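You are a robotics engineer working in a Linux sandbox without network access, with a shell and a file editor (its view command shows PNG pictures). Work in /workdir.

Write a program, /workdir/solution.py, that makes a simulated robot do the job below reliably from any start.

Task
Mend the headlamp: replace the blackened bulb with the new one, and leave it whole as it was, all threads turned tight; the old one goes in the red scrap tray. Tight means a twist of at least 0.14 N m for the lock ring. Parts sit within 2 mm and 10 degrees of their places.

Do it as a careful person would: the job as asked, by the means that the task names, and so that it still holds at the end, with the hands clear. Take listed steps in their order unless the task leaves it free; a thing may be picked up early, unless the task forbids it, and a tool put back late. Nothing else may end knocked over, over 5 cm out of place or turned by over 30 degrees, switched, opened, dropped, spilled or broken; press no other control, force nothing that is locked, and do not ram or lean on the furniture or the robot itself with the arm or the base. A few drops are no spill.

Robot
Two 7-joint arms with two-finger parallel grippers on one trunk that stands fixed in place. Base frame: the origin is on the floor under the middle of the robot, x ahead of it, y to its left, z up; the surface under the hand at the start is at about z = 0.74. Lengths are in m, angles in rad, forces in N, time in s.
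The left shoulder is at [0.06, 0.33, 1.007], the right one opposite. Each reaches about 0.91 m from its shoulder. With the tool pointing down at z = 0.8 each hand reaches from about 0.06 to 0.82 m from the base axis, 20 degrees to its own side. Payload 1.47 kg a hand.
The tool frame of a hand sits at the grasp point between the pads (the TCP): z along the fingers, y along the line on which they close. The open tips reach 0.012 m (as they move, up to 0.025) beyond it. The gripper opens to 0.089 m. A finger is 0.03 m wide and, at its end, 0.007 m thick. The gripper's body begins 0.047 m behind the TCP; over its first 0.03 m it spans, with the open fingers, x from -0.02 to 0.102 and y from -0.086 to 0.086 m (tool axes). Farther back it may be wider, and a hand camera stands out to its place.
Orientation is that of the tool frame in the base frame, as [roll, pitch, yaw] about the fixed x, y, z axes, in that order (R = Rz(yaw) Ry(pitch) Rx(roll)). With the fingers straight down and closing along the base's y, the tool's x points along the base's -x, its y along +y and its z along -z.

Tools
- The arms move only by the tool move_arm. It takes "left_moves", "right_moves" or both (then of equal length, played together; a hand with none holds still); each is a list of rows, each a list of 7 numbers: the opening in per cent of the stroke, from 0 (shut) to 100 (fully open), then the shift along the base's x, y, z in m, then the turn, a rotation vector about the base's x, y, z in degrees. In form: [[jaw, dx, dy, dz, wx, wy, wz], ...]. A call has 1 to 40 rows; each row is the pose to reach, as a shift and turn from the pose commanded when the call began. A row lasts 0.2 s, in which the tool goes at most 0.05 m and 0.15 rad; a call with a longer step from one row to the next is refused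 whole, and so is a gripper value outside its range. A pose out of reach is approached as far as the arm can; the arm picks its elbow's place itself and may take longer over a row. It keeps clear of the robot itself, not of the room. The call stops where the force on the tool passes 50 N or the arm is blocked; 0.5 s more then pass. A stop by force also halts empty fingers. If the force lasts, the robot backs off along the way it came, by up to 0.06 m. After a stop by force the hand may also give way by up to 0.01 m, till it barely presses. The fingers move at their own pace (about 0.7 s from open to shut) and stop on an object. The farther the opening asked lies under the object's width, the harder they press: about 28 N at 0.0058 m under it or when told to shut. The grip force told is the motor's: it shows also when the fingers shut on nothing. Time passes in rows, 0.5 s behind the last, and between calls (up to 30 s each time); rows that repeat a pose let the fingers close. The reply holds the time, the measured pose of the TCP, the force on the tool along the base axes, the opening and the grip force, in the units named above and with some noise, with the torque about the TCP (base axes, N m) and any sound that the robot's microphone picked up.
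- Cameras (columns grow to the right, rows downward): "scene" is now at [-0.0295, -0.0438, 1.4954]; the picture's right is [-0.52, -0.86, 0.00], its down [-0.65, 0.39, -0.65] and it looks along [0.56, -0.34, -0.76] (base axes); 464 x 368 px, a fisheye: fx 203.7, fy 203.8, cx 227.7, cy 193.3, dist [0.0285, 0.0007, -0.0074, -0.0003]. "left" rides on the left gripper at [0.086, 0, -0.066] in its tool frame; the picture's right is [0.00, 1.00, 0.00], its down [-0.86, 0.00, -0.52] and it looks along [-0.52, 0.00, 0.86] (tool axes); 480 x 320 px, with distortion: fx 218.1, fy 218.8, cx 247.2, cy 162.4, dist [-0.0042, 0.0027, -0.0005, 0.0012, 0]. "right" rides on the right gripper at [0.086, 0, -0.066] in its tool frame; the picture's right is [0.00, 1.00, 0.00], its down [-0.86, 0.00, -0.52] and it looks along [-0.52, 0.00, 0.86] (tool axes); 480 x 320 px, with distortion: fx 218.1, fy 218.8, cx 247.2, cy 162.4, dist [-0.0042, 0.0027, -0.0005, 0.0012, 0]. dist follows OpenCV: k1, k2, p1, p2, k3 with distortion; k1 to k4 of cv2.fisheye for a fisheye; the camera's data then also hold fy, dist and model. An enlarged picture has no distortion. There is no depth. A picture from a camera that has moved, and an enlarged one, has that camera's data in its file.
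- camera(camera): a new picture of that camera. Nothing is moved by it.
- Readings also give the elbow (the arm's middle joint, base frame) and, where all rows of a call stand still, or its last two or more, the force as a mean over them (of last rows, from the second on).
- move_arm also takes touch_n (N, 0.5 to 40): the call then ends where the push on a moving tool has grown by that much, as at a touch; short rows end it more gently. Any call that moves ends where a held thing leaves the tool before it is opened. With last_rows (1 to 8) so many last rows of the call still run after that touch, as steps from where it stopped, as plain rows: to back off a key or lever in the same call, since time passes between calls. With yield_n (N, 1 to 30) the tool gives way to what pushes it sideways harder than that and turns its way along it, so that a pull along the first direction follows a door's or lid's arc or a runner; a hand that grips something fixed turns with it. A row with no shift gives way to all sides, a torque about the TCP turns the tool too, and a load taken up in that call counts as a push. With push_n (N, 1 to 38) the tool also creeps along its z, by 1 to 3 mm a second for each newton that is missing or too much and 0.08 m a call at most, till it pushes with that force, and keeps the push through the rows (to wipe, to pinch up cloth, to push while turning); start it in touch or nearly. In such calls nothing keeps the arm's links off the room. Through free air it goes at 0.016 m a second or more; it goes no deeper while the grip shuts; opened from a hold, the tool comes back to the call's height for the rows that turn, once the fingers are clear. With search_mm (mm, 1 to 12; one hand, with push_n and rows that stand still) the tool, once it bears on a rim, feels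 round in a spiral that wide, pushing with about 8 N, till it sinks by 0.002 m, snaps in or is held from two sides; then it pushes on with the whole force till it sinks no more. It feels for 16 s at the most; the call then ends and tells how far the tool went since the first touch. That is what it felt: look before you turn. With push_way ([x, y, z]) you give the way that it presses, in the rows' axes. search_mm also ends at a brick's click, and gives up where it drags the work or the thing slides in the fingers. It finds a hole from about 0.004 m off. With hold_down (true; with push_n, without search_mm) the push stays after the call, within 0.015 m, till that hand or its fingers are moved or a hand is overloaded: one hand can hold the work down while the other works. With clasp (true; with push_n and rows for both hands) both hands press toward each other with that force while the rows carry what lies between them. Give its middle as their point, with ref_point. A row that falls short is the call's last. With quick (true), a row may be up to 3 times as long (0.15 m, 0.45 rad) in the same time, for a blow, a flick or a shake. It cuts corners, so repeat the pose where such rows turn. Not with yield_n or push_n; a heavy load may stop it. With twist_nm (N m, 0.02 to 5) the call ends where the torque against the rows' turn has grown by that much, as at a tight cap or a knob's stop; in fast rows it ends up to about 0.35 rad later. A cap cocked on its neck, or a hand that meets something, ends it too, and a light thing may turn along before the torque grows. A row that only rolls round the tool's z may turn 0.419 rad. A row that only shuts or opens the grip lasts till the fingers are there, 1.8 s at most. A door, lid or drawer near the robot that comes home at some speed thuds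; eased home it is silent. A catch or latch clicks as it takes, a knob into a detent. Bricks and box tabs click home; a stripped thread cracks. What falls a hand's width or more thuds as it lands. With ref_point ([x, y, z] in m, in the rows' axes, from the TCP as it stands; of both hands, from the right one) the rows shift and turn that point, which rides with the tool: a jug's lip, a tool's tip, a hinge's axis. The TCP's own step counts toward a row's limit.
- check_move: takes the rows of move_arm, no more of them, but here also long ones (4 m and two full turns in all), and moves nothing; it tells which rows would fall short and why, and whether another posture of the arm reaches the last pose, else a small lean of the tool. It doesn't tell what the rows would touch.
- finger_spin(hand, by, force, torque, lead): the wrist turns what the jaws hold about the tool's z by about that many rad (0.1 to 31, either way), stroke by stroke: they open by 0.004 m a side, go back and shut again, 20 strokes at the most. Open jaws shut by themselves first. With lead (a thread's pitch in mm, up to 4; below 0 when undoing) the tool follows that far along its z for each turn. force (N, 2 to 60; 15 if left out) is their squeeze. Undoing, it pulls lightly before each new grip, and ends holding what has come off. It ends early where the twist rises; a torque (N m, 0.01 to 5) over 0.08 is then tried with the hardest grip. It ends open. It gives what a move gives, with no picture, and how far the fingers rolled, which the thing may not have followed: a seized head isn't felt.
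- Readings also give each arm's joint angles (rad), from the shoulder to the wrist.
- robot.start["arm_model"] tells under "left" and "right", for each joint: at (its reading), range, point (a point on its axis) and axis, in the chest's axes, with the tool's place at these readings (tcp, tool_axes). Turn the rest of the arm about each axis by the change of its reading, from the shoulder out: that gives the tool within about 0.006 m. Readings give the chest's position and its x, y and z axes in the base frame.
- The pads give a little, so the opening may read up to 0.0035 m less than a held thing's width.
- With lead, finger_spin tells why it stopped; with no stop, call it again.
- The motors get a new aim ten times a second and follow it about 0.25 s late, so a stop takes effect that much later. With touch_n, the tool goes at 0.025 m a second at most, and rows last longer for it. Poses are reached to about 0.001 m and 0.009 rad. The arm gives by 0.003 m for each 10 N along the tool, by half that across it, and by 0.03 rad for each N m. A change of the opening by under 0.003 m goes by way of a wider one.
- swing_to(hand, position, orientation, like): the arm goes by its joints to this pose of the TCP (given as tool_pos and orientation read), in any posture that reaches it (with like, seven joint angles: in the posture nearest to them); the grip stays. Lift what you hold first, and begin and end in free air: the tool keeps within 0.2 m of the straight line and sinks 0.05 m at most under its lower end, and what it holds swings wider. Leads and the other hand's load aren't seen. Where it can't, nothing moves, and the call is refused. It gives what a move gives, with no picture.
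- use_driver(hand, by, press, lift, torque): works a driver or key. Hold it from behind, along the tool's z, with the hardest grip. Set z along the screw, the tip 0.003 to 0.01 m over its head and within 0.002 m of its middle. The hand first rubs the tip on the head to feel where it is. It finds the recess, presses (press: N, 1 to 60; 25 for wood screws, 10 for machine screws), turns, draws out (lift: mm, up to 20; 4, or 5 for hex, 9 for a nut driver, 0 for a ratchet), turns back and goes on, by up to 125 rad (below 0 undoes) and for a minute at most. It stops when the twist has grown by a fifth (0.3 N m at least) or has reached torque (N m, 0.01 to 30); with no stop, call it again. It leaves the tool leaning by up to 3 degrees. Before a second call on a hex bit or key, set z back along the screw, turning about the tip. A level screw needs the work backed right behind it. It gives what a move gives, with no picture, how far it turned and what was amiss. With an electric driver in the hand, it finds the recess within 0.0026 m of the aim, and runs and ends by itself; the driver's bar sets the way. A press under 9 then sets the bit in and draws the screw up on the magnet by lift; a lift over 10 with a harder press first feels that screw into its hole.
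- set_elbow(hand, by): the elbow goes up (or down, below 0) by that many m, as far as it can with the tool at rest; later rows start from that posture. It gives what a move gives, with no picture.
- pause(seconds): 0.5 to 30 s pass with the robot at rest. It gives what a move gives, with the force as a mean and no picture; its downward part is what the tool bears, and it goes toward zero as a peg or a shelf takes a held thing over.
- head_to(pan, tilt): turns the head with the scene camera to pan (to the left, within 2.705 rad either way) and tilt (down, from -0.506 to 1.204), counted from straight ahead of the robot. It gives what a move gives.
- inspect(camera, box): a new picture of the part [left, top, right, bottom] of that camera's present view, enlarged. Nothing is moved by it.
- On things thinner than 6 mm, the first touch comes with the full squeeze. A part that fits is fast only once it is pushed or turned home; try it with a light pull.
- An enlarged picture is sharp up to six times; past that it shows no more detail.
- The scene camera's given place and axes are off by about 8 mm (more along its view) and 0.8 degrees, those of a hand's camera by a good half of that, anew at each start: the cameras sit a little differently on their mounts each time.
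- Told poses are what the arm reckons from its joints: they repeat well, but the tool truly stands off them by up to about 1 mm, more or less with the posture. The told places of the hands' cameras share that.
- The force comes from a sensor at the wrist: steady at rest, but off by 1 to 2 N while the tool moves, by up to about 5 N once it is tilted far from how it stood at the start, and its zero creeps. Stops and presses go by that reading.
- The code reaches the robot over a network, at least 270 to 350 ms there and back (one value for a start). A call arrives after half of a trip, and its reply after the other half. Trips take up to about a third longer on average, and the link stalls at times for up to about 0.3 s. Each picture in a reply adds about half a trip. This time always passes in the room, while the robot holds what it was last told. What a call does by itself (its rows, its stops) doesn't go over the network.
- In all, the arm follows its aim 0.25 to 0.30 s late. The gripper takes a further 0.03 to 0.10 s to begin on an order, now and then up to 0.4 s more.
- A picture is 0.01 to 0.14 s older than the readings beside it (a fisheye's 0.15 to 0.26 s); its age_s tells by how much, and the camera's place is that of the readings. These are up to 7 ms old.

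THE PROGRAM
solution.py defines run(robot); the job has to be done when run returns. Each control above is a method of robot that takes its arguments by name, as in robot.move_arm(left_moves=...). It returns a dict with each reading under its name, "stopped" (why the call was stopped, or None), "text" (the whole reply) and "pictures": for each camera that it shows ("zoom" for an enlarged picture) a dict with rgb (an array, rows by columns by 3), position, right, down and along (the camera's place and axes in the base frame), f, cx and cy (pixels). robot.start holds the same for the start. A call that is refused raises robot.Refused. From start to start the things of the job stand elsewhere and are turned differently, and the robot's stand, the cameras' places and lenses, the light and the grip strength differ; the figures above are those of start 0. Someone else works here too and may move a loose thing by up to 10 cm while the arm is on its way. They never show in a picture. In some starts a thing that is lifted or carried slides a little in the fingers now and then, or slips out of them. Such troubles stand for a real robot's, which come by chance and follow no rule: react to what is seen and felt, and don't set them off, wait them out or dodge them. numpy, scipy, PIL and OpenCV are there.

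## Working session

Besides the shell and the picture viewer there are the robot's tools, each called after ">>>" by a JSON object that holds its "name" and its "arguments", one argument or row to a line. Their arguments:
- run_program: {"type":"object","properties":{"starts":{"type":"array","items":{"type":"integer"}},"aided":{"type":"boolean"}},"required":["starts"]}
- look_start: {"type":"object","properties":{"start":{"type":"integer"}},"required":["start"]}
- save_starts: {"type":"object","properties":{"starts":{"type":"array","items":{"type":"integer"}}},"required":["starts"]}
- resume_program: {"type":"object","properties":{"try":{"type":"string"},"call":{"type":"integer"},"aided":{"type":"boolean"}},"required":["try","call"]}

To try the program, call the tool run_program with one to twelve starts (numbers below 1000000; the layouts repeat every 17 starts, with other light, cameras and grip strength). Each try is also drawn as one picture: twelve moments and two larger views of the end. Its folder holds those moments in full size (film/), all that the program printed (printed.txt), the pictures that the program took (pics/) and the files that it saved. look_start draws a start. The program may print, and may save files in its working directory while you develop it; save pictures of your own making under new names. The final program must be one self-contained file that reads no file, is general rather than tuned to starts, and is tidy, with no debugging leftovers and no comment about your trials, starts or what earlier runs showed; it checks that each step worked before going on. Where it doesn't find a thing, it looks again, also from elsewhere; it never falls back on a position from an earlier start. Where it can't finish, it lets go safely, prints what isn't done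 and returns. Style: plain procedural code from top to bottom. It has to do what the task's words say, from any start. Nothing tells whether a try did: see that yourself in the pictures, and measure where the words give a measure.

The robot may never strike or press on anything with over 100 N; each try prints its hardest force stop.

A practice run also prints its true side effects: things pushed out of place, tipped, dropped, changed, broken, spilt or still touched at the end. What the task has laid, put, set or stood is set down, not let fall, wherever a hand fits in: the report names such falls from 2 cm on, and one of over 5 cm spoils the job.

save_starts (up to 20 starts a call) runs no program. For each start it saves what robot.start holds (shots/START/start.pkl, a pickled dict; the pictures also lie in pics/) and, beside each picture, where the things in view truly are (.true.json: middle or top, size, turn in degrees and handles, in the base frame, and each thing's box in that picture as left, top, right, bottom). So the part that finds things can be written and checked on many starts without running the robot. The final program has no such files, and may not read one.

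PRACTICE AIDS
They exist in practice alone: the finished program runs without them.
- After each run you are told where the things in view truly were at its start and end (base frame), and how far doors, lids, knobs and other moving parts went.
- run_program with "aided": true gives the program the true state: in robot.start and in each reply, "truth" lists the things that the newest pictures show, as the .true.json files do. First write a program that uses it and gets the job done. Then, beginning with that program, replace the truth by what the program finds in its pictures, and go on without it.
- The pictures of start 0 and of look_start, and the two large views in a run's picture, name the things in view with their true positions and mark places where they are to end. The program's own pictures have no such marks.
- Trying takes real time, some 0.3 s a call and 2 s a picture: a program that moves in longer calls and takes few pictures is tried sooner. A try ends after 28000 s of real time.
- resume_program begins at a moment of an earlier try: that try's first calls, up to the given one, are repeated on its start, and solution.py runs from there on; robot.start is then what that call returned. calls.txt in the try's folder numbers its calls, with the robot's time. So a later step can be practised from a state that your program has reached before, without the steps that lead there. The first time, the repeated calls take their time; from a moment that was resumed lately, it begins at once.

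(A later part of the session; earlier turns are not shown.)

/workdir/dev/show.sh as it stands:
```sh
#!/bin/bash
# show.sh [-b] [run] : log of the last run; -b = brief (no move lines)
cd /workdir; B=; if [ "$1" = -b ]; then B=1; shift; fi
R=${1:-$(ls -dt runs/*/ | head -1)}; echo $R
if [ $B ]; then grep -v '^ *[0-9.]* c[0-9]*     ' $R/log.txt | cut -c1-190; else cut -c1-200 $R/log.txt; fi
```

```bash
cd /workdir && dev/show.sh runs/031_start36 | awk '/> work_on ring/{n++} n>=2{print}' | awk '/> work_on boot/{exit} {print}' | sed 's/tilt /t/; s/q3 [-0-9]* //; s/ st [0-9]*//; s/roll [0-9]* //' | cut -c1-165 | head -230
```

```text
 499.9 c204 > work_on ring
 499.9 c204 > plan ring
 499.9 c204   plan right tool [501.3  69.2 763.1] t0.0@81 yaw 90.0 slant 0 w 55 goal [660.1 -49.9 857.1] tilt 0.0@0 yaw 172.0 2.7s
 499.9 c204 > grasp right ring
 517.3 c205     r 12  [501.   69.1 803.1] t0.6@43 yaw 90.0 q7 127 w 33.6 F [ 0.4 -0.5  0.2] Mz 0.010   
 519.0 c206     r 2  [501.   69.1 803.2] t0.6@43 yaw 90.1 q7 127 w 70.8 F [ 0.5 -0.6  0.2] Mz 0.000   
 519.0 c207 LOCATE ring 1 1 [501.1  69.6 754.5] t0.1@-99 yaw 20.0 sup 0.78 moved [-0.2  0.4  0. ] [ 0.1 -0.  -0. ] 0.1s
 521.0 c208     r 3  [501.   70.  802.8] t0.1@-128 yaw 90.1 q7 127 w 70.8 F [ 0.1 -0.7  0.1] Mz 0.000   
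 523.9 c209     r 7 {'touch_n': 8} [501.5  69.1 763.2] t0.1@-129 yaw 89.6 q7 127 w 70.8 F [ 0.2 -0.4  0.4] Mz 0.000   
 525.3 c210     r 3  [501.5  69.1 763.3] t0.1@-128 yaw 90.1 q7 126 w 70.8 F [ 0.4 -0.5  0.4] Mz 0.000   
 527.0 c211     r 2  [501.   69.6 762.8] t0.2@-151 yaw 90.1 q7 126 w 54.9 F [ 0.6 -0.7  0.5] Mz 0.000   
 527.0 c211 > lift right 20
 529.8 c212     r 9 {'touch_n': 20} [500.8  69.7 775. ] t0.2@-151 yaw 90.1 q7 127 w 54.9 F [ 0.5 -0.7 -0.2] Mz -0.010   
 531.9 c213     r 6  [501.1  69.2 820.4] t0.2@-151 yaw 90.1 q7 127 w 54.9 F [ 0.4 -0.4  0.1] Mz 0.000   
 534.7 c214     r 7  [442.   16.1 920.5] t0.2@-151 yaw 90.1 q7 130 w 54.9 F [ 0.5 -0.7  0. ] Mz 0.000   
 540.3 c215     r 24  [641.2 -59.1 923.9] t0.1@23 yaw -118.1 q7 -35 w 54.9 F [ 0.4 -0.6  0. ] Mz 0.010   
 541.8 c216     r 3  [660.8 -49.8 923.4] t0.1@24 yaw -117.7 q7 -36 w 54.9 F [ 0.3 -0.8  0.2] Mz 0.000   
 541.8 c216 > measure_in_hand right
 541.8 c217 LOCATE ring 4 1 [661.3 -48.8 907.4] t0.8@-118 yaw 172.2 sup 0.74 moved [ 0.5  1.  -7.8] [ 0.8 -0.3  0.1] 0.8s
 541.8 c217   in hand [ -1.2  -0.  -16. ] t0.9@-6 yaw -70.1
 544.1 c218     r 0 {'seconds': 0.5} [660.7 -49.7 923.3] t0.1@24 yaw -117.7 q7 -36 w 54.9 F [ 0.3 -0.7  0.2] Mz 0.000   
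 545.4 c219     r 0 {'seconds': 0.5} [660.7 -49.7 923.3] t0.1@24 yaw -117.7 q7 -36 w 54.9 F [ 0.3 -0.7  0.1] Mz 0.000   
 546.7 c220     r 0 {'seconds': 0.5} [660.7 -49.7 923.3] t0.1@24 yaw -117.7 q7 -36 w 54.9 F [ 0.4 -0.6  0.1] Mz 0.000   
 546.7 c220 > lower right 4
 548.2 c221     r 3  [659.9 -50.7 927.4] t0.9@41 yaw -117.7 q7 -36 w 54.9 F [ 0.5 -0.8 -0.1] Mz 0.000   
 551.0 c222     r 9 {'touch_n': 6} [659.7 -50.6 887.6] t0.9@40 yaw -118.2 q7 -35 w 54.9 F [ 0.1 -0.9  0. ] Mz 0.000   
 552.4 c223     r 3  [659.9 -50.3 889. ] t1.1@80 yaw -117.7 q7 -36 w 54.9 F [ 0.1 -0.6  0. ] Mz 0.000   
 555.9 c224     r 28 {'touch_n': 4} [659.7 -50.1 877. ] t1.0@85 yaw -117.7 q7 -36 w 54.9 F [ 0.5 -0.1  0.2] Mz 0.010 stopped in row 13 (right hand): the force on the
 555.9 c224   over 3.8
 555.9 c224 > tighten right 0.0
 564.6 c225     r 39 {'push_n': 4, 'twist_nm': 0.08} [660.2 -49.9 877.9] t1.1@-130 yaw 48.3 q7 145 w 52.8 F [-0.8 -0.6  3.5] Mz 0.020   
 564.6 c225 > wind_back right -1
 566.0 c226     r 2  [661.  -49.3 875.3] t1.1@-130 yaw 48.3 q7 145 w 70.8 F [ 0.1 -0.7  0.1] Mz 0.000   
 574.5 c227     r 38  [661.3 -50.5 875.6] t1.2@167 yaw -8.7 q7 -136 w 70.8 F [ 0.  -0.7  0.4] Mz 0.000   
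 575.9 c228     r 3  [660.1 -49.9 870.7] t0.2@-70 yaw -8.8 q7 -136 w 70.8 F [ 0.2 -0.4 -0.1] Mz 0.000   
 577.9 c229     r 2  [660. -50. 871.] t0.1@-47 yaw -8.8 q7 -136 w 54.9 F [ 0.1 -0.6  0. ] Mz 0.000   
 588.4 c230     r 40 {'push_n': 4, 'twist_nm': 0.08} [660.  -49.9 869.7] t0.1@113 yaw 151.8 q7 50 w 54.9 F [-1.9 -3.   3.5] Mz 0.030   
 593.0 c231     r 19 {'push_n': 4, 'twist_nm': 0.08} [659.9 -50.1 869.2] t0.2@-33 yaw 57.0 q7 138 w 54.9 F [-1.2 -1.1  3.4] Mz 0.020   
 593.0 c231 > wind_back right -1
 594.5 c232     r 2  [660.2 -49.9 866.9] t0.3@7 yaw 57.0 q7 138 w 71.7 F [ 0.1 -0.8  0.3] Mz 0.000   
 603.0 c233     r 38  [660.3 -49.6 866.9] t0.3@-49 yaw -6.6 q7 -138 w 71.7 F [-0.1 -0.5 -0.1] Mz 0.000   
 604.5 c234     r 3  [659.7 -49.3 868.1] t0.3@-49 yaw -6.6 q7 -138 w 71.7 F [-0.2 -0.6  0.4] Mz 0.000   
 606.5 c235     r 2  [659.5 -49.8 869.8] t0.3@64 yaw -6.6 q7 -137 w 54.3 F [ 0.  -0.2  2.3] Mz 0.000   
 609.2 c236     r 40 {'push_n': 4, 'twist_nm': 0.08} [659.7 -49.5 869.6] t0.3@33 yaw -37.7 q7 -108 w 54.3 F [0.4 0.  1.4] Mz -0.060 stopped in row 8 (right hand): th
 609.2 c236 > snug right 0.0
 610.9 c237     r 4  [659.7 -49.5 869.6] t0.3@30 yaw -40.4 q7 -106 w 54.3 F [ 0.5 -0.5 -0.1] Mz 0.100   
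 612.1 c238     r 0 {'seconds': 0.5} [659.7 -49.5 869.6] t0.3@30 yaw -40.4 q7 -106 w 54.3 F [ 0.3 -0.5  0.1] Mz 0.090   
 613.5 c239     r 0 {'seconds': 0.5} [659.7 -49.5 869.6] t0.3@30 yaw -40.4 q7 -106 w 54.3 F [ 0.2 -0.6  0.1] Mz 0.090   
 614.8 c240     r 0 {'seconds': 0.5} [659.7 -49.5 869.6] t0.3@30 yaw -40.4 q7 -106 w 54.3 F [ 0.3 -0.6 -0.1] Mz 0.090   
 616.4 c241     r 4  [659.7 -49.5 869.6] t0.3@27 yaw -43.5 q7 -103 w 54.3 F [ 0.  -0.5  0.1] Mz 0.150   
 617.7 c242     r 0 {'seconds': 0.5} [659.7 -49.5 869.6] t0.3@27 yaw -43.5 q7 -103 w 54.3 F [ 0.  -0.6  0.2] Mz 0.140   
 619.0 c243     r 0 {'seconds': 0.5} [659.7 -49.5 869.6] t0.3@27 yaw -43.5 q7 -103 w 54.3 F [ 0.  -0.5  0.1] Mz 0.140   
 620.4 c244     r 0 {'seconds': 0.5} [659.7 -49.5 869.6] t0.3@27 yaw -43.5 q7 -103 w 54.3 F [-0.1 -0.4  0.3] Mz 0.150   
 622.0 c245     r 4  [659.8 -49.4 869.6] t0.3@20 yaw -46.2 q7 -100 w 54.3 F [ 0.2 -0.6  0.1] Mz 0.170   
 623.3 c246     r 0 {'seconds': 0.5} [659.8 -49.4 869.6] t0.3@20 yaw -46.2 q7 -100 w 54.3 F [ 0.  -0.6  0.1] Mz 0.140   
 624.6 c247     r 0 {'seconds': 0.5} [659.8 -49.4 869.6] t0.3@20 yaw -46.2 q7 -100 w 54.3 F [ 0.1 -0.6  0.2] Mz 0.160   
 625.9 c248     r 0 {'seconds': 0.5} [659.8 -49.4 869.6] t0.3@20 yaw -46.2 q7 -100 w 54.3 F [ 0.2 -0.6  0.2] Mz 0.140   
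 627.6 c249     r 4  [659.8 -49.4 869.6] t0.3@21 yaw -49.3 q7 -98 w 54.3 F [ 0.  -0.7  0.1] Mz 0.210   
 628.9 c250     r 0 {'seconds': 0.5} [659.8 -49.4 869.6] t0.3@21 yaw -49.3 q7 -98 w 54.3 F [ 0.  -0.7  0.1] Mz 0.210   
 630.2 c251     r 0 {'seconds': 0.5} [659.8 -49.4 869.6] t0.3@21 yaw -49.3 q7 -98 w 54.3 F [ 0.  -0.6  0.2] Mz 0.180   
 631.5 c252     r 0 {'seconds': 0.5} [659.8 -49.4 869.6] t0.3@21 yaw -49.3 q7 -98 w 54.3 F [ 0.  -0.6  0. ] Mz 0.180   
 633.1 c253     r 4  [659.8 -49.4 869.6] t0.3@18 yaw -52.2 q7 -95 w 54.3 F [-0.1 -0.4 -0.1] Mz 0.240   
 634.4 c254     r 0 {'seconds': 0.5} [659.8 -49.4 869.6] t0.3@18 yaw -52.2 q7 -95 w 54.3 F [ 0.  -0.5  0.1] Mz 0.240   
 635.7 c255     r 0 {'seconds': 0.5} [659.8 -49.4 869.6] t0.3@18 yaw -52.3 q7 -95 w 54.3 F [ 0.1 -0.6  0.2] Mz 0.230   
 637.0 c256     r 0 {'seconds': 0.5} [659.8 -49.4 869.6] t0.3@18 yaw -52.3 q7 -95 w 54.3 F [ 0.1 -0.5  0.1] Mz 0.230   
 637.0 c256   -> 0.2333333333333333
 638.9 c257     r 5  [659.8 -49.4 869.6] t0.3@21 yaw -49.1 q7 -98 w 54.3 F [-0.2 -0.4  0.3] Mz -0.210   
 640.2 c258     r 0 {'seconds': 0.5} [659.8 -49.4 869.6] t0.3@31 yaw -49.0 q7 -98 w 54.3 F [-0.2 -0.4  0.5] Mz -0.180   
 641.5 c259     r 0 {'seconds': 0.5} [659.8 -49.4 869.6] t0.3@31 yaw -49.0 q7 -98 w 54.3 F [-0.1 -0.5  0.4] Mz -0.170   
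 642.8 c260     r 0 {'seconds': 0.5} [659.8 -49.4 869.6] t0.3@31 yaw -49.0 q7 -98 w 54.3 F [-0.2 -0.6  0.4] Mz -0.160   
 642.8 c260 > unscrew right
 642.8 c260 > wind_back right 1
 644.3 c261     r 2  [659.8 -49.4 869.5] t0.3@22 yaw -48.5 q7 -98 w 70.8 F [-0.3 -0.4  0.3] Mz 0.000   
 651.7 c262     r 33  [659.8 -50.4 869.2] t0.2@174 yaw 55.0 q7 141 w 70.8 F [ 0.3 -0.8  0.6] Mz 0.010   
 653.2 c263     r 3  [659.8 -50.4 869.1] t0.2@174 yaw 55.1 q7 141 w 70.8 F [-0.1 -0.7  0.4] Mz 0.000   
 654.6 c264     r 2  [659.8 -50.4 869.2] t0.1@-163 yaw 55.1 q7 141 w 54.3 F [-0.2 -0.3  0.5] Mz 0.000   
 663.1 c265     r 38  [659.8 -49.8 870.8] t0.2@22 yaw -5.7 q7 -138 w 54.3 F [ 0.5 -0.8  0.1] Mz 0.030   
 663.1 c265 > lift right 5
 664.7 c266     r 9 {'touch_n': 5} [659.8 -49.8 870.8] t0.2@16 yaw -5.9 q7 -138 w 54.3 F [-0.2 -0.9 -0.9] Mz 0.010 stopped in row 4 (right hand): the force on the to
 666.2 c267     r 3  [659.8 -49.8 870.8] t0.2@16 yaw -5.9 q7 -138 w 54.3 F [ 0.1 -0.4  0.4] Mz 0.040   
 666.2 c267 > wind_back right 1
 667.6 c268     r 2  [659.8 -49.8 870.9] t0.2@16 yaw -5.9 q7 -138 w 70.8 F [ 0.3 -0.6  0.3] Mz 0.000   
 675.9 c269     r 37  [660.1 -49.3 871.1] t0.4@113 yaw 58.5 q7 139 w 70.8 F [ 0.4 -0.3  0. ] Mz 0.000   
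 677.3 c270     r 3  [660.1 -50.7 869.7] t0.2@-110 yaw 58.6 q7 138 w 70.8 F [ 0.1 -0.7  0.3] Mz 0.000   
 679.0 c271     r 2  [659.9 -50.5 870. ] t0.2@-93 yaw 58.7 q7 138 w 54.9 F [ 0.6 -0.1  0.5] Mz 0.010   
 687.4 c272     r 38  [659.8 -50.  871.6] t0.4@-149 yaw -5.2 q7 -138 w 54.9 F [-0.2 -0.4  0. ] Mz 0.000   
 687.4 c272 > lift right 5
 690.1 c273     r 9 {'touch_n': 5} [659.7 -49.7 883.9] t0.4@-150 yaw -5.4 q7 -138 w 54.9 F [ 0.2 -0.6 -0.2] Mz 0.000   
 692.1 c274     r 6  [659.8 -50.3 929.7] t0.3@-75 yaw -4.9 q7 -140 w 54.9 F [ 0.2 -0.4  0. ] Mz 0.000   
 692.1 c274 !! tighten the ring has stopped without clamping
 692.1 c274 > recover right
 694.0 c275     r 3  [648.8 -55.6 929.1] t0.3@-75 yaw -4.9 q7 -139 w 54.9 F [ 0.1 -0.5  0.2] Mz 0.000   
 695.3 c276     r 0 {'hand': 'right', 'by': 0.2} [648.9 -55.4 929.3] t0.3@-95 yaw -4.8 q7 -143 w 54.9 F [-0.3 -0.4  0. ] Mz 0.000   
 699.4 c277     r 16  [464.4  38.1 882.2] t0.1@90 yaw -101.8 q7 -32 w 54.9 F [-0.1 -0.7  0.1] Mz 0.000   
 701.2 c278     r 5  [500.3  70.4 821.6] t0.3@120 yaw -102.3 q7 -30 w 54.9 F [-0.3 -0.5 -0.1] Mz 0.010   
 701.2 c278 > measure_in_hand right
 701.2 c279 LOCATE ring 4 1 [500.3  70.1 810.3] t0.2@168 yaw 139.6 sup 0.75 moved [-0.   0.4 -2.8] [ 0.  -0.1  0. ] 0.6s
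 701.2 c279   in hand [  0.2   0.  -11.3] t0.2@6 yaw -118.1
 701.2 c279 > lower right
 703.7 c280     r 3  [499.9  70.7 820.3] t0.4@30 yaw -101.8 q7 -31 w 54.9 F [-0.1 -0.5  0. ] Mz -0.010   
 706.5 c281     r 9 {'touch_n': 5} [500.   70.  781.5] t0.3@96 yaw -101.8 q7 -30 w 54.9 F [ 0.1 -0.6  0.1] Mz 0.010   
 707.9 c282     r 3  [500.   70.  781.7] t0.3@96 yaw -101.8 q7 -30 w 54.9 F [ 0.  -0.6 -0.1] Mz 0.000   
 712.5 c283     r 28 {'touch_n': 3} [500.2  70.7 766.4] t0.3@120 yaw -101.8 q7 -30 w 54.9 F [ 0.4 -0.4  0.8] Mz 0.010 stopped in row 19 (right hand): the force on th
 712.5 c283   over -0.1
 712.5 c283 > release right
 714.0 c284     r 2  [500.2  70.7 766.4] t0.3@96 yaw -101.8 q7 -30 w 70.8 F [ 0.1 -0.5  0.3] Mz 0.000   
 716.1 c285     r 6  [499.7  71.3 806.9] t0.3@120 yaw -101.8 q7 -31 w 70.8 F [ 0.2 -0.6  0. ] Mz 0.000   
 718.0 c286     r 5  [499.5  70.9 836.4] t0.3@120 yaw -101.8 q7 -31 w 70.8 F [ 0.  -0.8 -0.2] Mz 0.000   
 718.0 c286 > find ring
 718.0 c286 > examine ring False
 723.5 c287     r 23  [ 400.  -500.2 1030. ] t0.2@-11 yaw -72.1 q7 -127 w 70.8 F [ 0.2 -0.6  0.1] Mz 0.000   
 728.1 c288     l 18  [482.7  63.4 869.3] t0.0@110 yaw 19.5 q7 -125 w 88.8 F [0.4 0.2 0.4] Mz 0.000   
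 732.7 c290     l 16  [509.4  54.7 868.8] t0.2@24 yaw 114.4 q7 -33 w 88.8 F [0.6 0.1 0.3] Mz -0.010   
 737.2 c292     l 16  [515.8  79.9 869.3] t0.0@119 yaw -150.6 q7 56 w 88.8 F [0.3 0.2 0.3] Mz 0.010   
 737.2 c293 LOCATE ring 4 3 [500.3  70.  754.6] t0.2@141 yaw -0.0 sup 0.84  1.8s
 737.2 c293 > plan ring
 737.2 c293   plan right tool [500.3  70.1 763.2] t0.2@141 yaw 150.1 slant 0 w 55 goal [660.1 -49.9 857.1] tilt 0.0@0 yaw -128.0 1.5s
 737.2 c293 > grasp right ring
 746.1 c294     l 22  [ 399.3  499.9 1029.8] t0.2@133 yaw 71.7 q7 -118 w 88.8 F [0.3 0.2 0.6] Mz 0.000   
 747.7 c295     l 0 {'hand': 'left', 'by': 0.2} [ 399.6  499.8 1030.2] t0.3@142 yaw 71.7 q7 -128 w 88.8 F [0.5 0.4 0.7] Mz 0.010   
 753.3 c296     r 23  [500.4  70.3 803.2] t0.3@168 yaw 150.3 q7 78 w 70.8 F [ 0.  -0.4  0.2] Mz 0.000   
 754.6 c297     r 2  [500.3  70.2 803.2] t0.3@168 yaw 150.3 q7 78 w 70.8 F [ 0.  -0.5  0.4] Mz 0.000   
 754.6 c298 LOCATE ring 1 1 [496.1  66.4 754.6] t0.2@129 yaw 140.1 sup 0.02 moved [-4.2 -3.7 -0. ] [-0.1  0.   0. ] 0.2s
 754.6 c298 !! grasp the ring is no longer where it was
 754.6 c298 > recover right
 757.1 c299     r 5  [500.5  70.4 833.9] t0.3@168 yaw 150.3 q7 77 w 70.8 F [ 0.2 -0.5 -0.1] Mz 0.000   
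 757.1 c299 > find ring
 757.1 c299 > examine ring False
 762.7 c300     r 23  [ 399.9 -500.5 1029.2] t0.5@147 yaw -71.5 q7 -127 w 70.8 F [ 0.1 -0.5  0.2] Mz 0.000   
 767.3 c301     l 18  [482.8  62.5 868.8] t0.5@-133 yaw 19.5 q7 -126 w 88.8 F [0.2 0.1 0.6] Mz 0.000   
 771.8 c303     l 16  [509.3  54.2 868.8] t0.1@126 yaw 114.4 q7 -35 w 88.8 F [0.4 0.  0.3] Mz 0.000   
 776.4 c305     l 16  [515.9  79.6 868.9] t0.5@-123 yaw -150.6 q7 55 w 88.8 F [0.5 0.1 0.6] Mz 0.000   
 776.4 c306 LOCATE ring 4 3 [503.8  67.5 748.2] t12.3@166 yaw 0.0 sup 0.04  1.6s
 776.4 c306 LOCATE ring 215 3 [499.2  85.5 745.9] t120.9@13 yaw -2.0 sup 0.05  9.8s
 776.4 c306 > examine ring True
 793.7 c309     l 15  [562.2 130.4 859.2] t0.4@-20 yaw 124.5 q7 -36 w 88.8 F [0.4 0.1 0.5] Mz 0.020   
 799.4 c312     l 16  [542.1 132.  873.7] t0.2@-140 yaw 29.2 q7 -126 w 88.8 F [0.3 0.  0.4] Mz 0.010   
 799.4 c314 LOCATE ring 4 3 [555.7 147.3 754.1] t0.4@-43 yaw 0.0 sup 0.87  1.5s
 799.4 c314 > plan ring
 799.4 c314   plan right tool [555.7 147.3 762.7] t0.4@-43 yaw 150.1 slant 0 w 55 goal [660.1 -49.9 857.1] tilt 0.0@0 yaw -128.0 1.5s
 799.4 c314 > grasp right ring
 808.3 c315     l 17  [ 400.2  500.6 1029.9] t0.4@103 yaw 71.6 q7 -129 w 88.8 F [0.6 0.  0.4] Mz 0.000   
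 814.5 c316     r 26  [555.2 147.6 802.8] t0.4@-78 yaw 150.1 q7 76 w 70.8 F [-0.2 -0.3  0.6] Mz 0.010   
 815.8 c317     r 2  [555.2 147.4 802.7] t0.4@-78 yaw 150.1 q7 76 w 70.8 F [ 0.  -0.3  0.4] Mz 0.000   
 815.8 c318 LOCATE ring 1 1 [555.4 147.5 754.1] t0.5@-40 yaw 140.1 sup 0.79 moved [-0.3  0.2  0. ] [0.1 0.1 0. ] 0.1s
 817.9 c319     r 3  [556.1 147.3 802.7] t0.4@-78 yaw 150.1 q7 75 w 70.8 F [-0.1 -0.3  0.5] Mz 0.000   
 820.7 c320     r 8 {'touch_n': 8} [555.9 146.8 762.9] t0.5@9 yaw 150.2 q7 75 w 70.8 F [-0.1 -0.4  0.7] Mz 0.000   
 822.1 c321     r 3  [554.9 147.7 762.9] t0.7@-47 yaw 150.1 q7 75 w 70.8 F [ 0.1 -0.7  0.6] Mz 0.000   
 823.8 c322     r 2  [554.9 147.7 762.8] t0.7@-47 yaw 150.1 q7 75 w 54.9 F [ 0.1 -0.7  0.4] Mz 0.000   
 823.8 c322 > lift right 20
 826.4 c323     r 9 {'touch_n': 20} [555.4 147.7 774.8] t0.7@-47 yaw 150.1 q7 75 w 54.9 F [-0.1 -0.2 -0.4] Mz 0.000   
 828.5 c324     r 6  [554.2 147.4 820.5] t0.7@-47 yaw 150.1 q7 75 w 54.9 F [ 0.1 -0.8  0. ] Mz -0.010   
 831.2 c325     r 7  [497.1  92.3 920.8] t0.7@-47 yaw 150.1 q7 75 w 54.9 F [ 0.2 -0.5 -0.1] Mz 0.000   
 835.3 c326     r 16  [641.9 -59.1 923.6] t0.2@40 yaw -118.2 q7 -32 w 54.9 F [-0.4 -0.5  0.1] Mz 0.000   
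 836.7 c327     r 3  [659.9 -50.6 923.9] t0.1@79 yaw -117.7 q7 -32 w 54.9 F [-0.3 -0.5  0.3] Mz 0.000   
 836.7 c327 > measure_in_hand right
 836.7 c328 LOCATE ring 4 1 [660.6 -49.  916.4] t1.0@-147 yaw -127.7 sup 0.82 moved [0.4 1.  1.2] [ 0.5 -0.6 -0. ] 0.5s
 836.7 c328   in hand [-1.7 -0.1 -7.5] t1.1@-25 yaw -10.0
 839.0 c329     r 0 {'seconds': 0.5} [659.8 -50.6 923.8] t0.1@79 yaw -117.7 q7 -32 w 54.9 F [ 0.  -0.4  0.2] Mz 0.000   
 840.3 c330     r 0 {'seconds': 0.5} [659.8 -50.6 923.8] t0.1@79 yaw -117.7 q7 -32 w 54.9 F [ 0.  -0.5  0. ] Mz 0.000   
 841.6 c331     r 0 {'seconds': 0.5} [659.8 -50.6 923.8] t0.1@79 yaw -117.7 q7 -32 w 54.9 F [ 0.1 -0.7  0.3] Mz 0.010   
 841.6 c331 > lower right 4
 843.1 c332     r 3  [659.1 -51.2 918.3] t1.2@25 yaw -118.2 q7 -32 w 54.9 F [ 0.1 -0.5  0.4] Mz 0.000   
 845.9 c333     r 9 {'touch_n': 6} [659.4 -51.4 880.3] t0.9@40 yaw -118.2 q7 -31 w 54.9 F [ 0.  -0.4  0. ] Mz 0.010   
 847.4 c334     r 3  [659.3 -51.3 879.1] t0.9@41 yaw -117.7 q7 -32 w 54.9 F [ 0.1 -0.3  0.1] Mz 0.010   
 851.3 c335     r 27 {'touch_n': 4} [659.8 -50.7 868.1] t1.5@45 yaw -117.7 q7 -32 w 54.9 F [-0.3 -0.7  0.9] Mz 0.020 stopped in row 16 (right hand): the force on the
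 851.3 c335   over 3.4
 851.3 c335 > tighten right 0.0033333333333333335
 860.2 c336     r 38 {'push_n': 4, 'twist_nm': 0.08} [660.6 -48.9 867. ] t1.4@-146 yaw 52.3 q7 145 w 54.9 F [-1.7 -1.9  3.5] Mz 0.030   
 860.2 c336 > wind_back right -1
 862.0 c337     r 2  [660.6 -48.9 867. ] t1.4@-146 yaw 52.3 q7 145 w 71.7 F [ 0.2 -0.8  0.3] Mz 0.010   
 870.5 c338     r 38  [661.9 -49.4 865. ] t1.6@157 yaw -4.4 q7 -137 w 71.7 F [-0.1 -0.8  0.5] Mz 0.000   
 871.9 c339     r 3  [659.8 -50.2 867. ] t0.4@-9 yaw -4.5 q7 -138 w 71.7 F [-0.1 -0.3  0.4] Mz 0.000   
 873.6 c340     r 2  [659.8 -49.9 867.2] t0.4@-17 yaw -4.5 q7 -138 w 54.9 F [-0.2 -0.6  0.7] Mz 0.000   
 884.8 c341     r 40 {'push_n': 4, 'twist_nm': 0.08} [660.5 -50.1 866.3] t0.6@137 yaw 158.4 q7 46 w 54.9 F [-1.9 -1.   5. ] Mz 0.040   
 889.7 c342     r 20 {'push_n': 4, 'twist_nm': 0.08} [660.  -50.2 865.7] t0.2@38 yaw 59.9 q7 138 w 54.9 F [-2.3 -0.9  4.8] Mz 0.030   
 889.7 c342 > wind_back right -1
 891.8 c343     r 2  [660.  -50.2 865.8] t0.4@45 yaw 59.9 q7 138 w 71.7 F [ 0.  -0.6  0.5] Mz 0.000   
 900.0 c344     r 37  [659.8 -50.7 863.6] t0.3@-22 yaw -4.2 q7 -138 w 71.7 F [-0.1 -0.6  0.2] Mz 0.000   
 901.5 c345     r 3  [659.9 -49.4 865.7] t0.4@-19 yaw -4.4 q7 -138 w 71.7 F [-0.2 -0.6  0.3] Mz 0.000   
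 903.5 c346     r 2  [659.4 -49.8 865.5] t0.2@-13 yaw -4.4 q7 -138 w 54.9 F [-3.7 -1.9  0.7] Mz -0.010   
 908.0 c347     r 40 {'push_n': 4, 'twist_nm': 0.08} [660.1 -49.7 865.2] t0.1@19 yaw -70.9 q7 -76 w 54.9 F [ 1.  -0.3  0.2] Mz -0.020 stopped in row 15 (right hand):
 908.0 c347 > snug right 0.0033333333333333335
 909.6 c348     r 4  [659.8 -48.9 865. ] t0.1@17 yaw -73.0 q7 -74 w 54.9 F [ 0.  -0.8  0.5] Mz 0.420   
 910.9 c349     r 0 {'seconds': 0.5} [659.8 -48.9 865. ] t0.1@17 yaw -73.1 q7 -74 w 54.9 F [ 0.3 -0.2  0.4] Mz 0.340   
 912.2 c350     r 0 {'seconds': 0.5} [659.8 -48.9 865. ] t0.1@17 yaw -73.2 q7 -74 w 54.9 F [0.1 0.1 0.2] Mz 0.320   
 913.6 c351     r 0 {'seconds': 0.5} [659.8 -48.9 865. ] t0.1@17 yaw -73.2 q7 -74 w 54.9 F [ 0.3 -0.1  0.2] Mz 0.290   
 913.6 c351   -> 0.3133333333333333
 915.4 c352     r 5  [659.7 -48.9 865. ] t0.1@20 yaw -69.8 q7 -77 w 54.9 F [ 0.6 -0.2  0.4] Mz -0.030   
 916.7 c353     r 0 {'seconds': 0.5} [659.7 -48.9 865. ] t0.1@20 yaw -69.8 q7 -77 w 54.9 F [-1.2 -0.9  0.9] Mz -0.030   
 918.0 c354     r 0 {'seconds': 0.5} [659.7 -48.9 865. ] t0.1@20 yaw -69.8 q7 -77 w 54.9 F [ 0.1 -0.2  0.3] Mz -0.030   
 919.4 c355     r 0 {'seconds': 0.5} [659.7 -48.9 865. ] t0.1@20 yaw -69.8 q7 -77 w 54.9 F [0.8 0.1 0.2] Mz -0.020   
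 919.4 c355 > unscrew right
 919.4 c355 > wind_back right 1
 920.8 c356     r 2  [659.7 -48.9 865. ] t0.1@20 yaw -69.8 q7 -77 w 71.7 F [-0.1 -0.3  0.3] Mz 0.000   
 927.8 c357     r 30  [659.8 -50.8 865.3] t0.2@-146 yaw 55.8 q7 141 w 71.7 F [ 0.1 -0.5  0.5] Mz 0.000   
 929.3 c358     r 3  [660.1 -49.8 865.3] t0.3@-35 yaw 55.4 q7 142 w 71.7 F [ 0.  -0.5  0.3] Mz 0.000   
 930.9 c359     r 2  [660.5 -49.4 867.4] t0.3@73 yaw 55.4 q7 142 w 54.9 F [-0.8 -0.6  2.7] Mz 0.000   
 939.3 c360     r 38  [660.7 -50.1 869. ] t0.1@-21 yaw -4.1 q7 -138 w 54.9 F [2.9 0.4 2.9] Mz -0.030   
 939.3 c360 > lift right 5
 940.9 c361     r 9 {'touch_n': 5} [660.8 -50.1 869. ] t0.1@-21 yaw -4.1 q7 -138 w 54.9 F [1.2 0.  1.2] Mz 0.030 stopped in row 4 (right hand): the force on the tool
 942.4 c362     r 3  [660.7 -50.1 869. ] t0.0@-94 yaw -4.1 q7 -138 w 54.9 F [2.8 0.7 0.1] Mz 0.030   
 942.4 c362 > wind_back right 1
 943.8 c363     r 2  [659.7 -50.  869. ] t0.0@-94 yaw -4.1 q7 -138 w 71.7 F [ 0.1 -0.4  0.4] Mz 0.000   
 952.3 c364     r 38  [659.9 -49.2 869.4] t0.2@-1 yaw 59.5 q7 138 w 71.7 F [-0.3 -0.7  0.8] Mz 0.000   
 953.8 c365     r 3  [660.4 -50.6 866.8] t0.3@18 yaw 59.6 q7 138 w 71.7 F [-0.2 -0.4  0.4] Mz 0.000   
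 955.5 c366     r 2  [659.9 -50.5 866.8] t0.0@-30 yaw 59.6 q7 138 w 54.9 F [-0.1  0.1  0.1] Mz -0.010   
 964.0 c367     r 38  [659.9 -49.5 869.3] t0.2@56 yaw -4.5 q7 -138 w 54.9 F [-0.2 -0.3 -0.3] Mz 0.000   
 964.0 c367 > lift right 5
 966.7 c368     r 9 {'touch_n': 5} [659.7 -49.6 881.2] t0.2@56 yaw -4.6 q7 -138 w 54.9 F [-0.3 -0.3  0.2] Mz 0.000   
 968.7 c369     r 6  [659.6 -49.7 927.6] t0.2@57 yaw -4.1 q7 -140 w 54.9 F [-0.1 -0.2  0.2] Mz 0.000   
 968.7 c369 !! tighten the ring has stopped without clamping
 968.7 c369 > recover right
 970.6 c370     r 3  [648.9 -54.8 926.9] t0.2@57 yaw -4.1 q7 -139 w 54.9 F [-0.1 -0.2  0.2] Mz 0.000   
 971.9 c371     r 0 {'hand': 'right', 'by': 0.2} [649.  -54.9 927. ] t0.2@57 yaw -4.1 q7 -142 w 54.9 F [-0.4 -0.5  0.5] Mz 0.000   
 976.2 c372     r 17  [464.4  38.  881.6] t0.1@61 yaw -102.3 q7 -31 w 54.9 F [ 0.  -0.2  0.3] Mz 0.000   
 978.0 c373     r 5  [499.9  71.4 820.3] t0.1@61 yaw -102.2 q7 -29 w 54.9 F [-0.2 -0.2  0.4] Mz 0.000   
 978.0 c373 > measure_in_hand right
 978.0 c374 LOCATE ring 4 1 [499.8  70.9 811.8] t0.2@76 yaw -179.9 sup 0.74 moved [-0.2  0.1 -0.8] [-0.1 -0.   0. ] 0.5s
 978.0 c374   in hand [ 0.5 -0.  -8.5] t0.1@-167 yaw -77.7
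 978.0 c374 > lower right
 980.5 c375     r 3  [500.   70.3 818.6] t0.4@-90 yaw -102.7 q7 -29 w 54.9 F [ 0.1 -0.4  0.1] Mz 0.000   
 983.3 c376     r 9 {'touch_n': 5} [500.3  70.4 778. ] t0.4@151 yaw -102.3 q7 -28 w 54.9 F [-0.2 -0.4  0.3] Mz 0.000   
 984.8 c377     r 3  [500.3  70.4 779. ] t0.4@-67 yaw -102.3 q7 -29 w 54.9 F [0.1 0.  0.5] Mz -0.010   
 989.2 c378     r 28 {'touch_n': 3} [500.3  70.6 763.5] t0.4@-67 yaw -102.3 q7 -28 w 54.9 F [-0.4 -0.2  1. ] Mz 0.000 stopped in row 18 (right hand): the force on th
 989.2 c378   over -0.2
 989.2 c378 > release right
 990.6 c379     r 2  [500.3  70.6 763.4] t0.4@-67 yaw -102.3 q7 -28 w 70.5 F [-0.4 -0.1  0.7] Mz 0.000   
 992.7 c380     r 6  [499.7  70.8 803.4] t0.4@-67 yaw -102.3 q7 -29 w 70.5 F [-0.1 -0.2  0.7] Mz 0.000   
 994.7 c381     r 6  [500.3  70.3 833.6] t0.4@-67 yaw -102.3 q7 -30 w 70.5 F [-0.3 -0.4  0.6] Mz -0.010   
```

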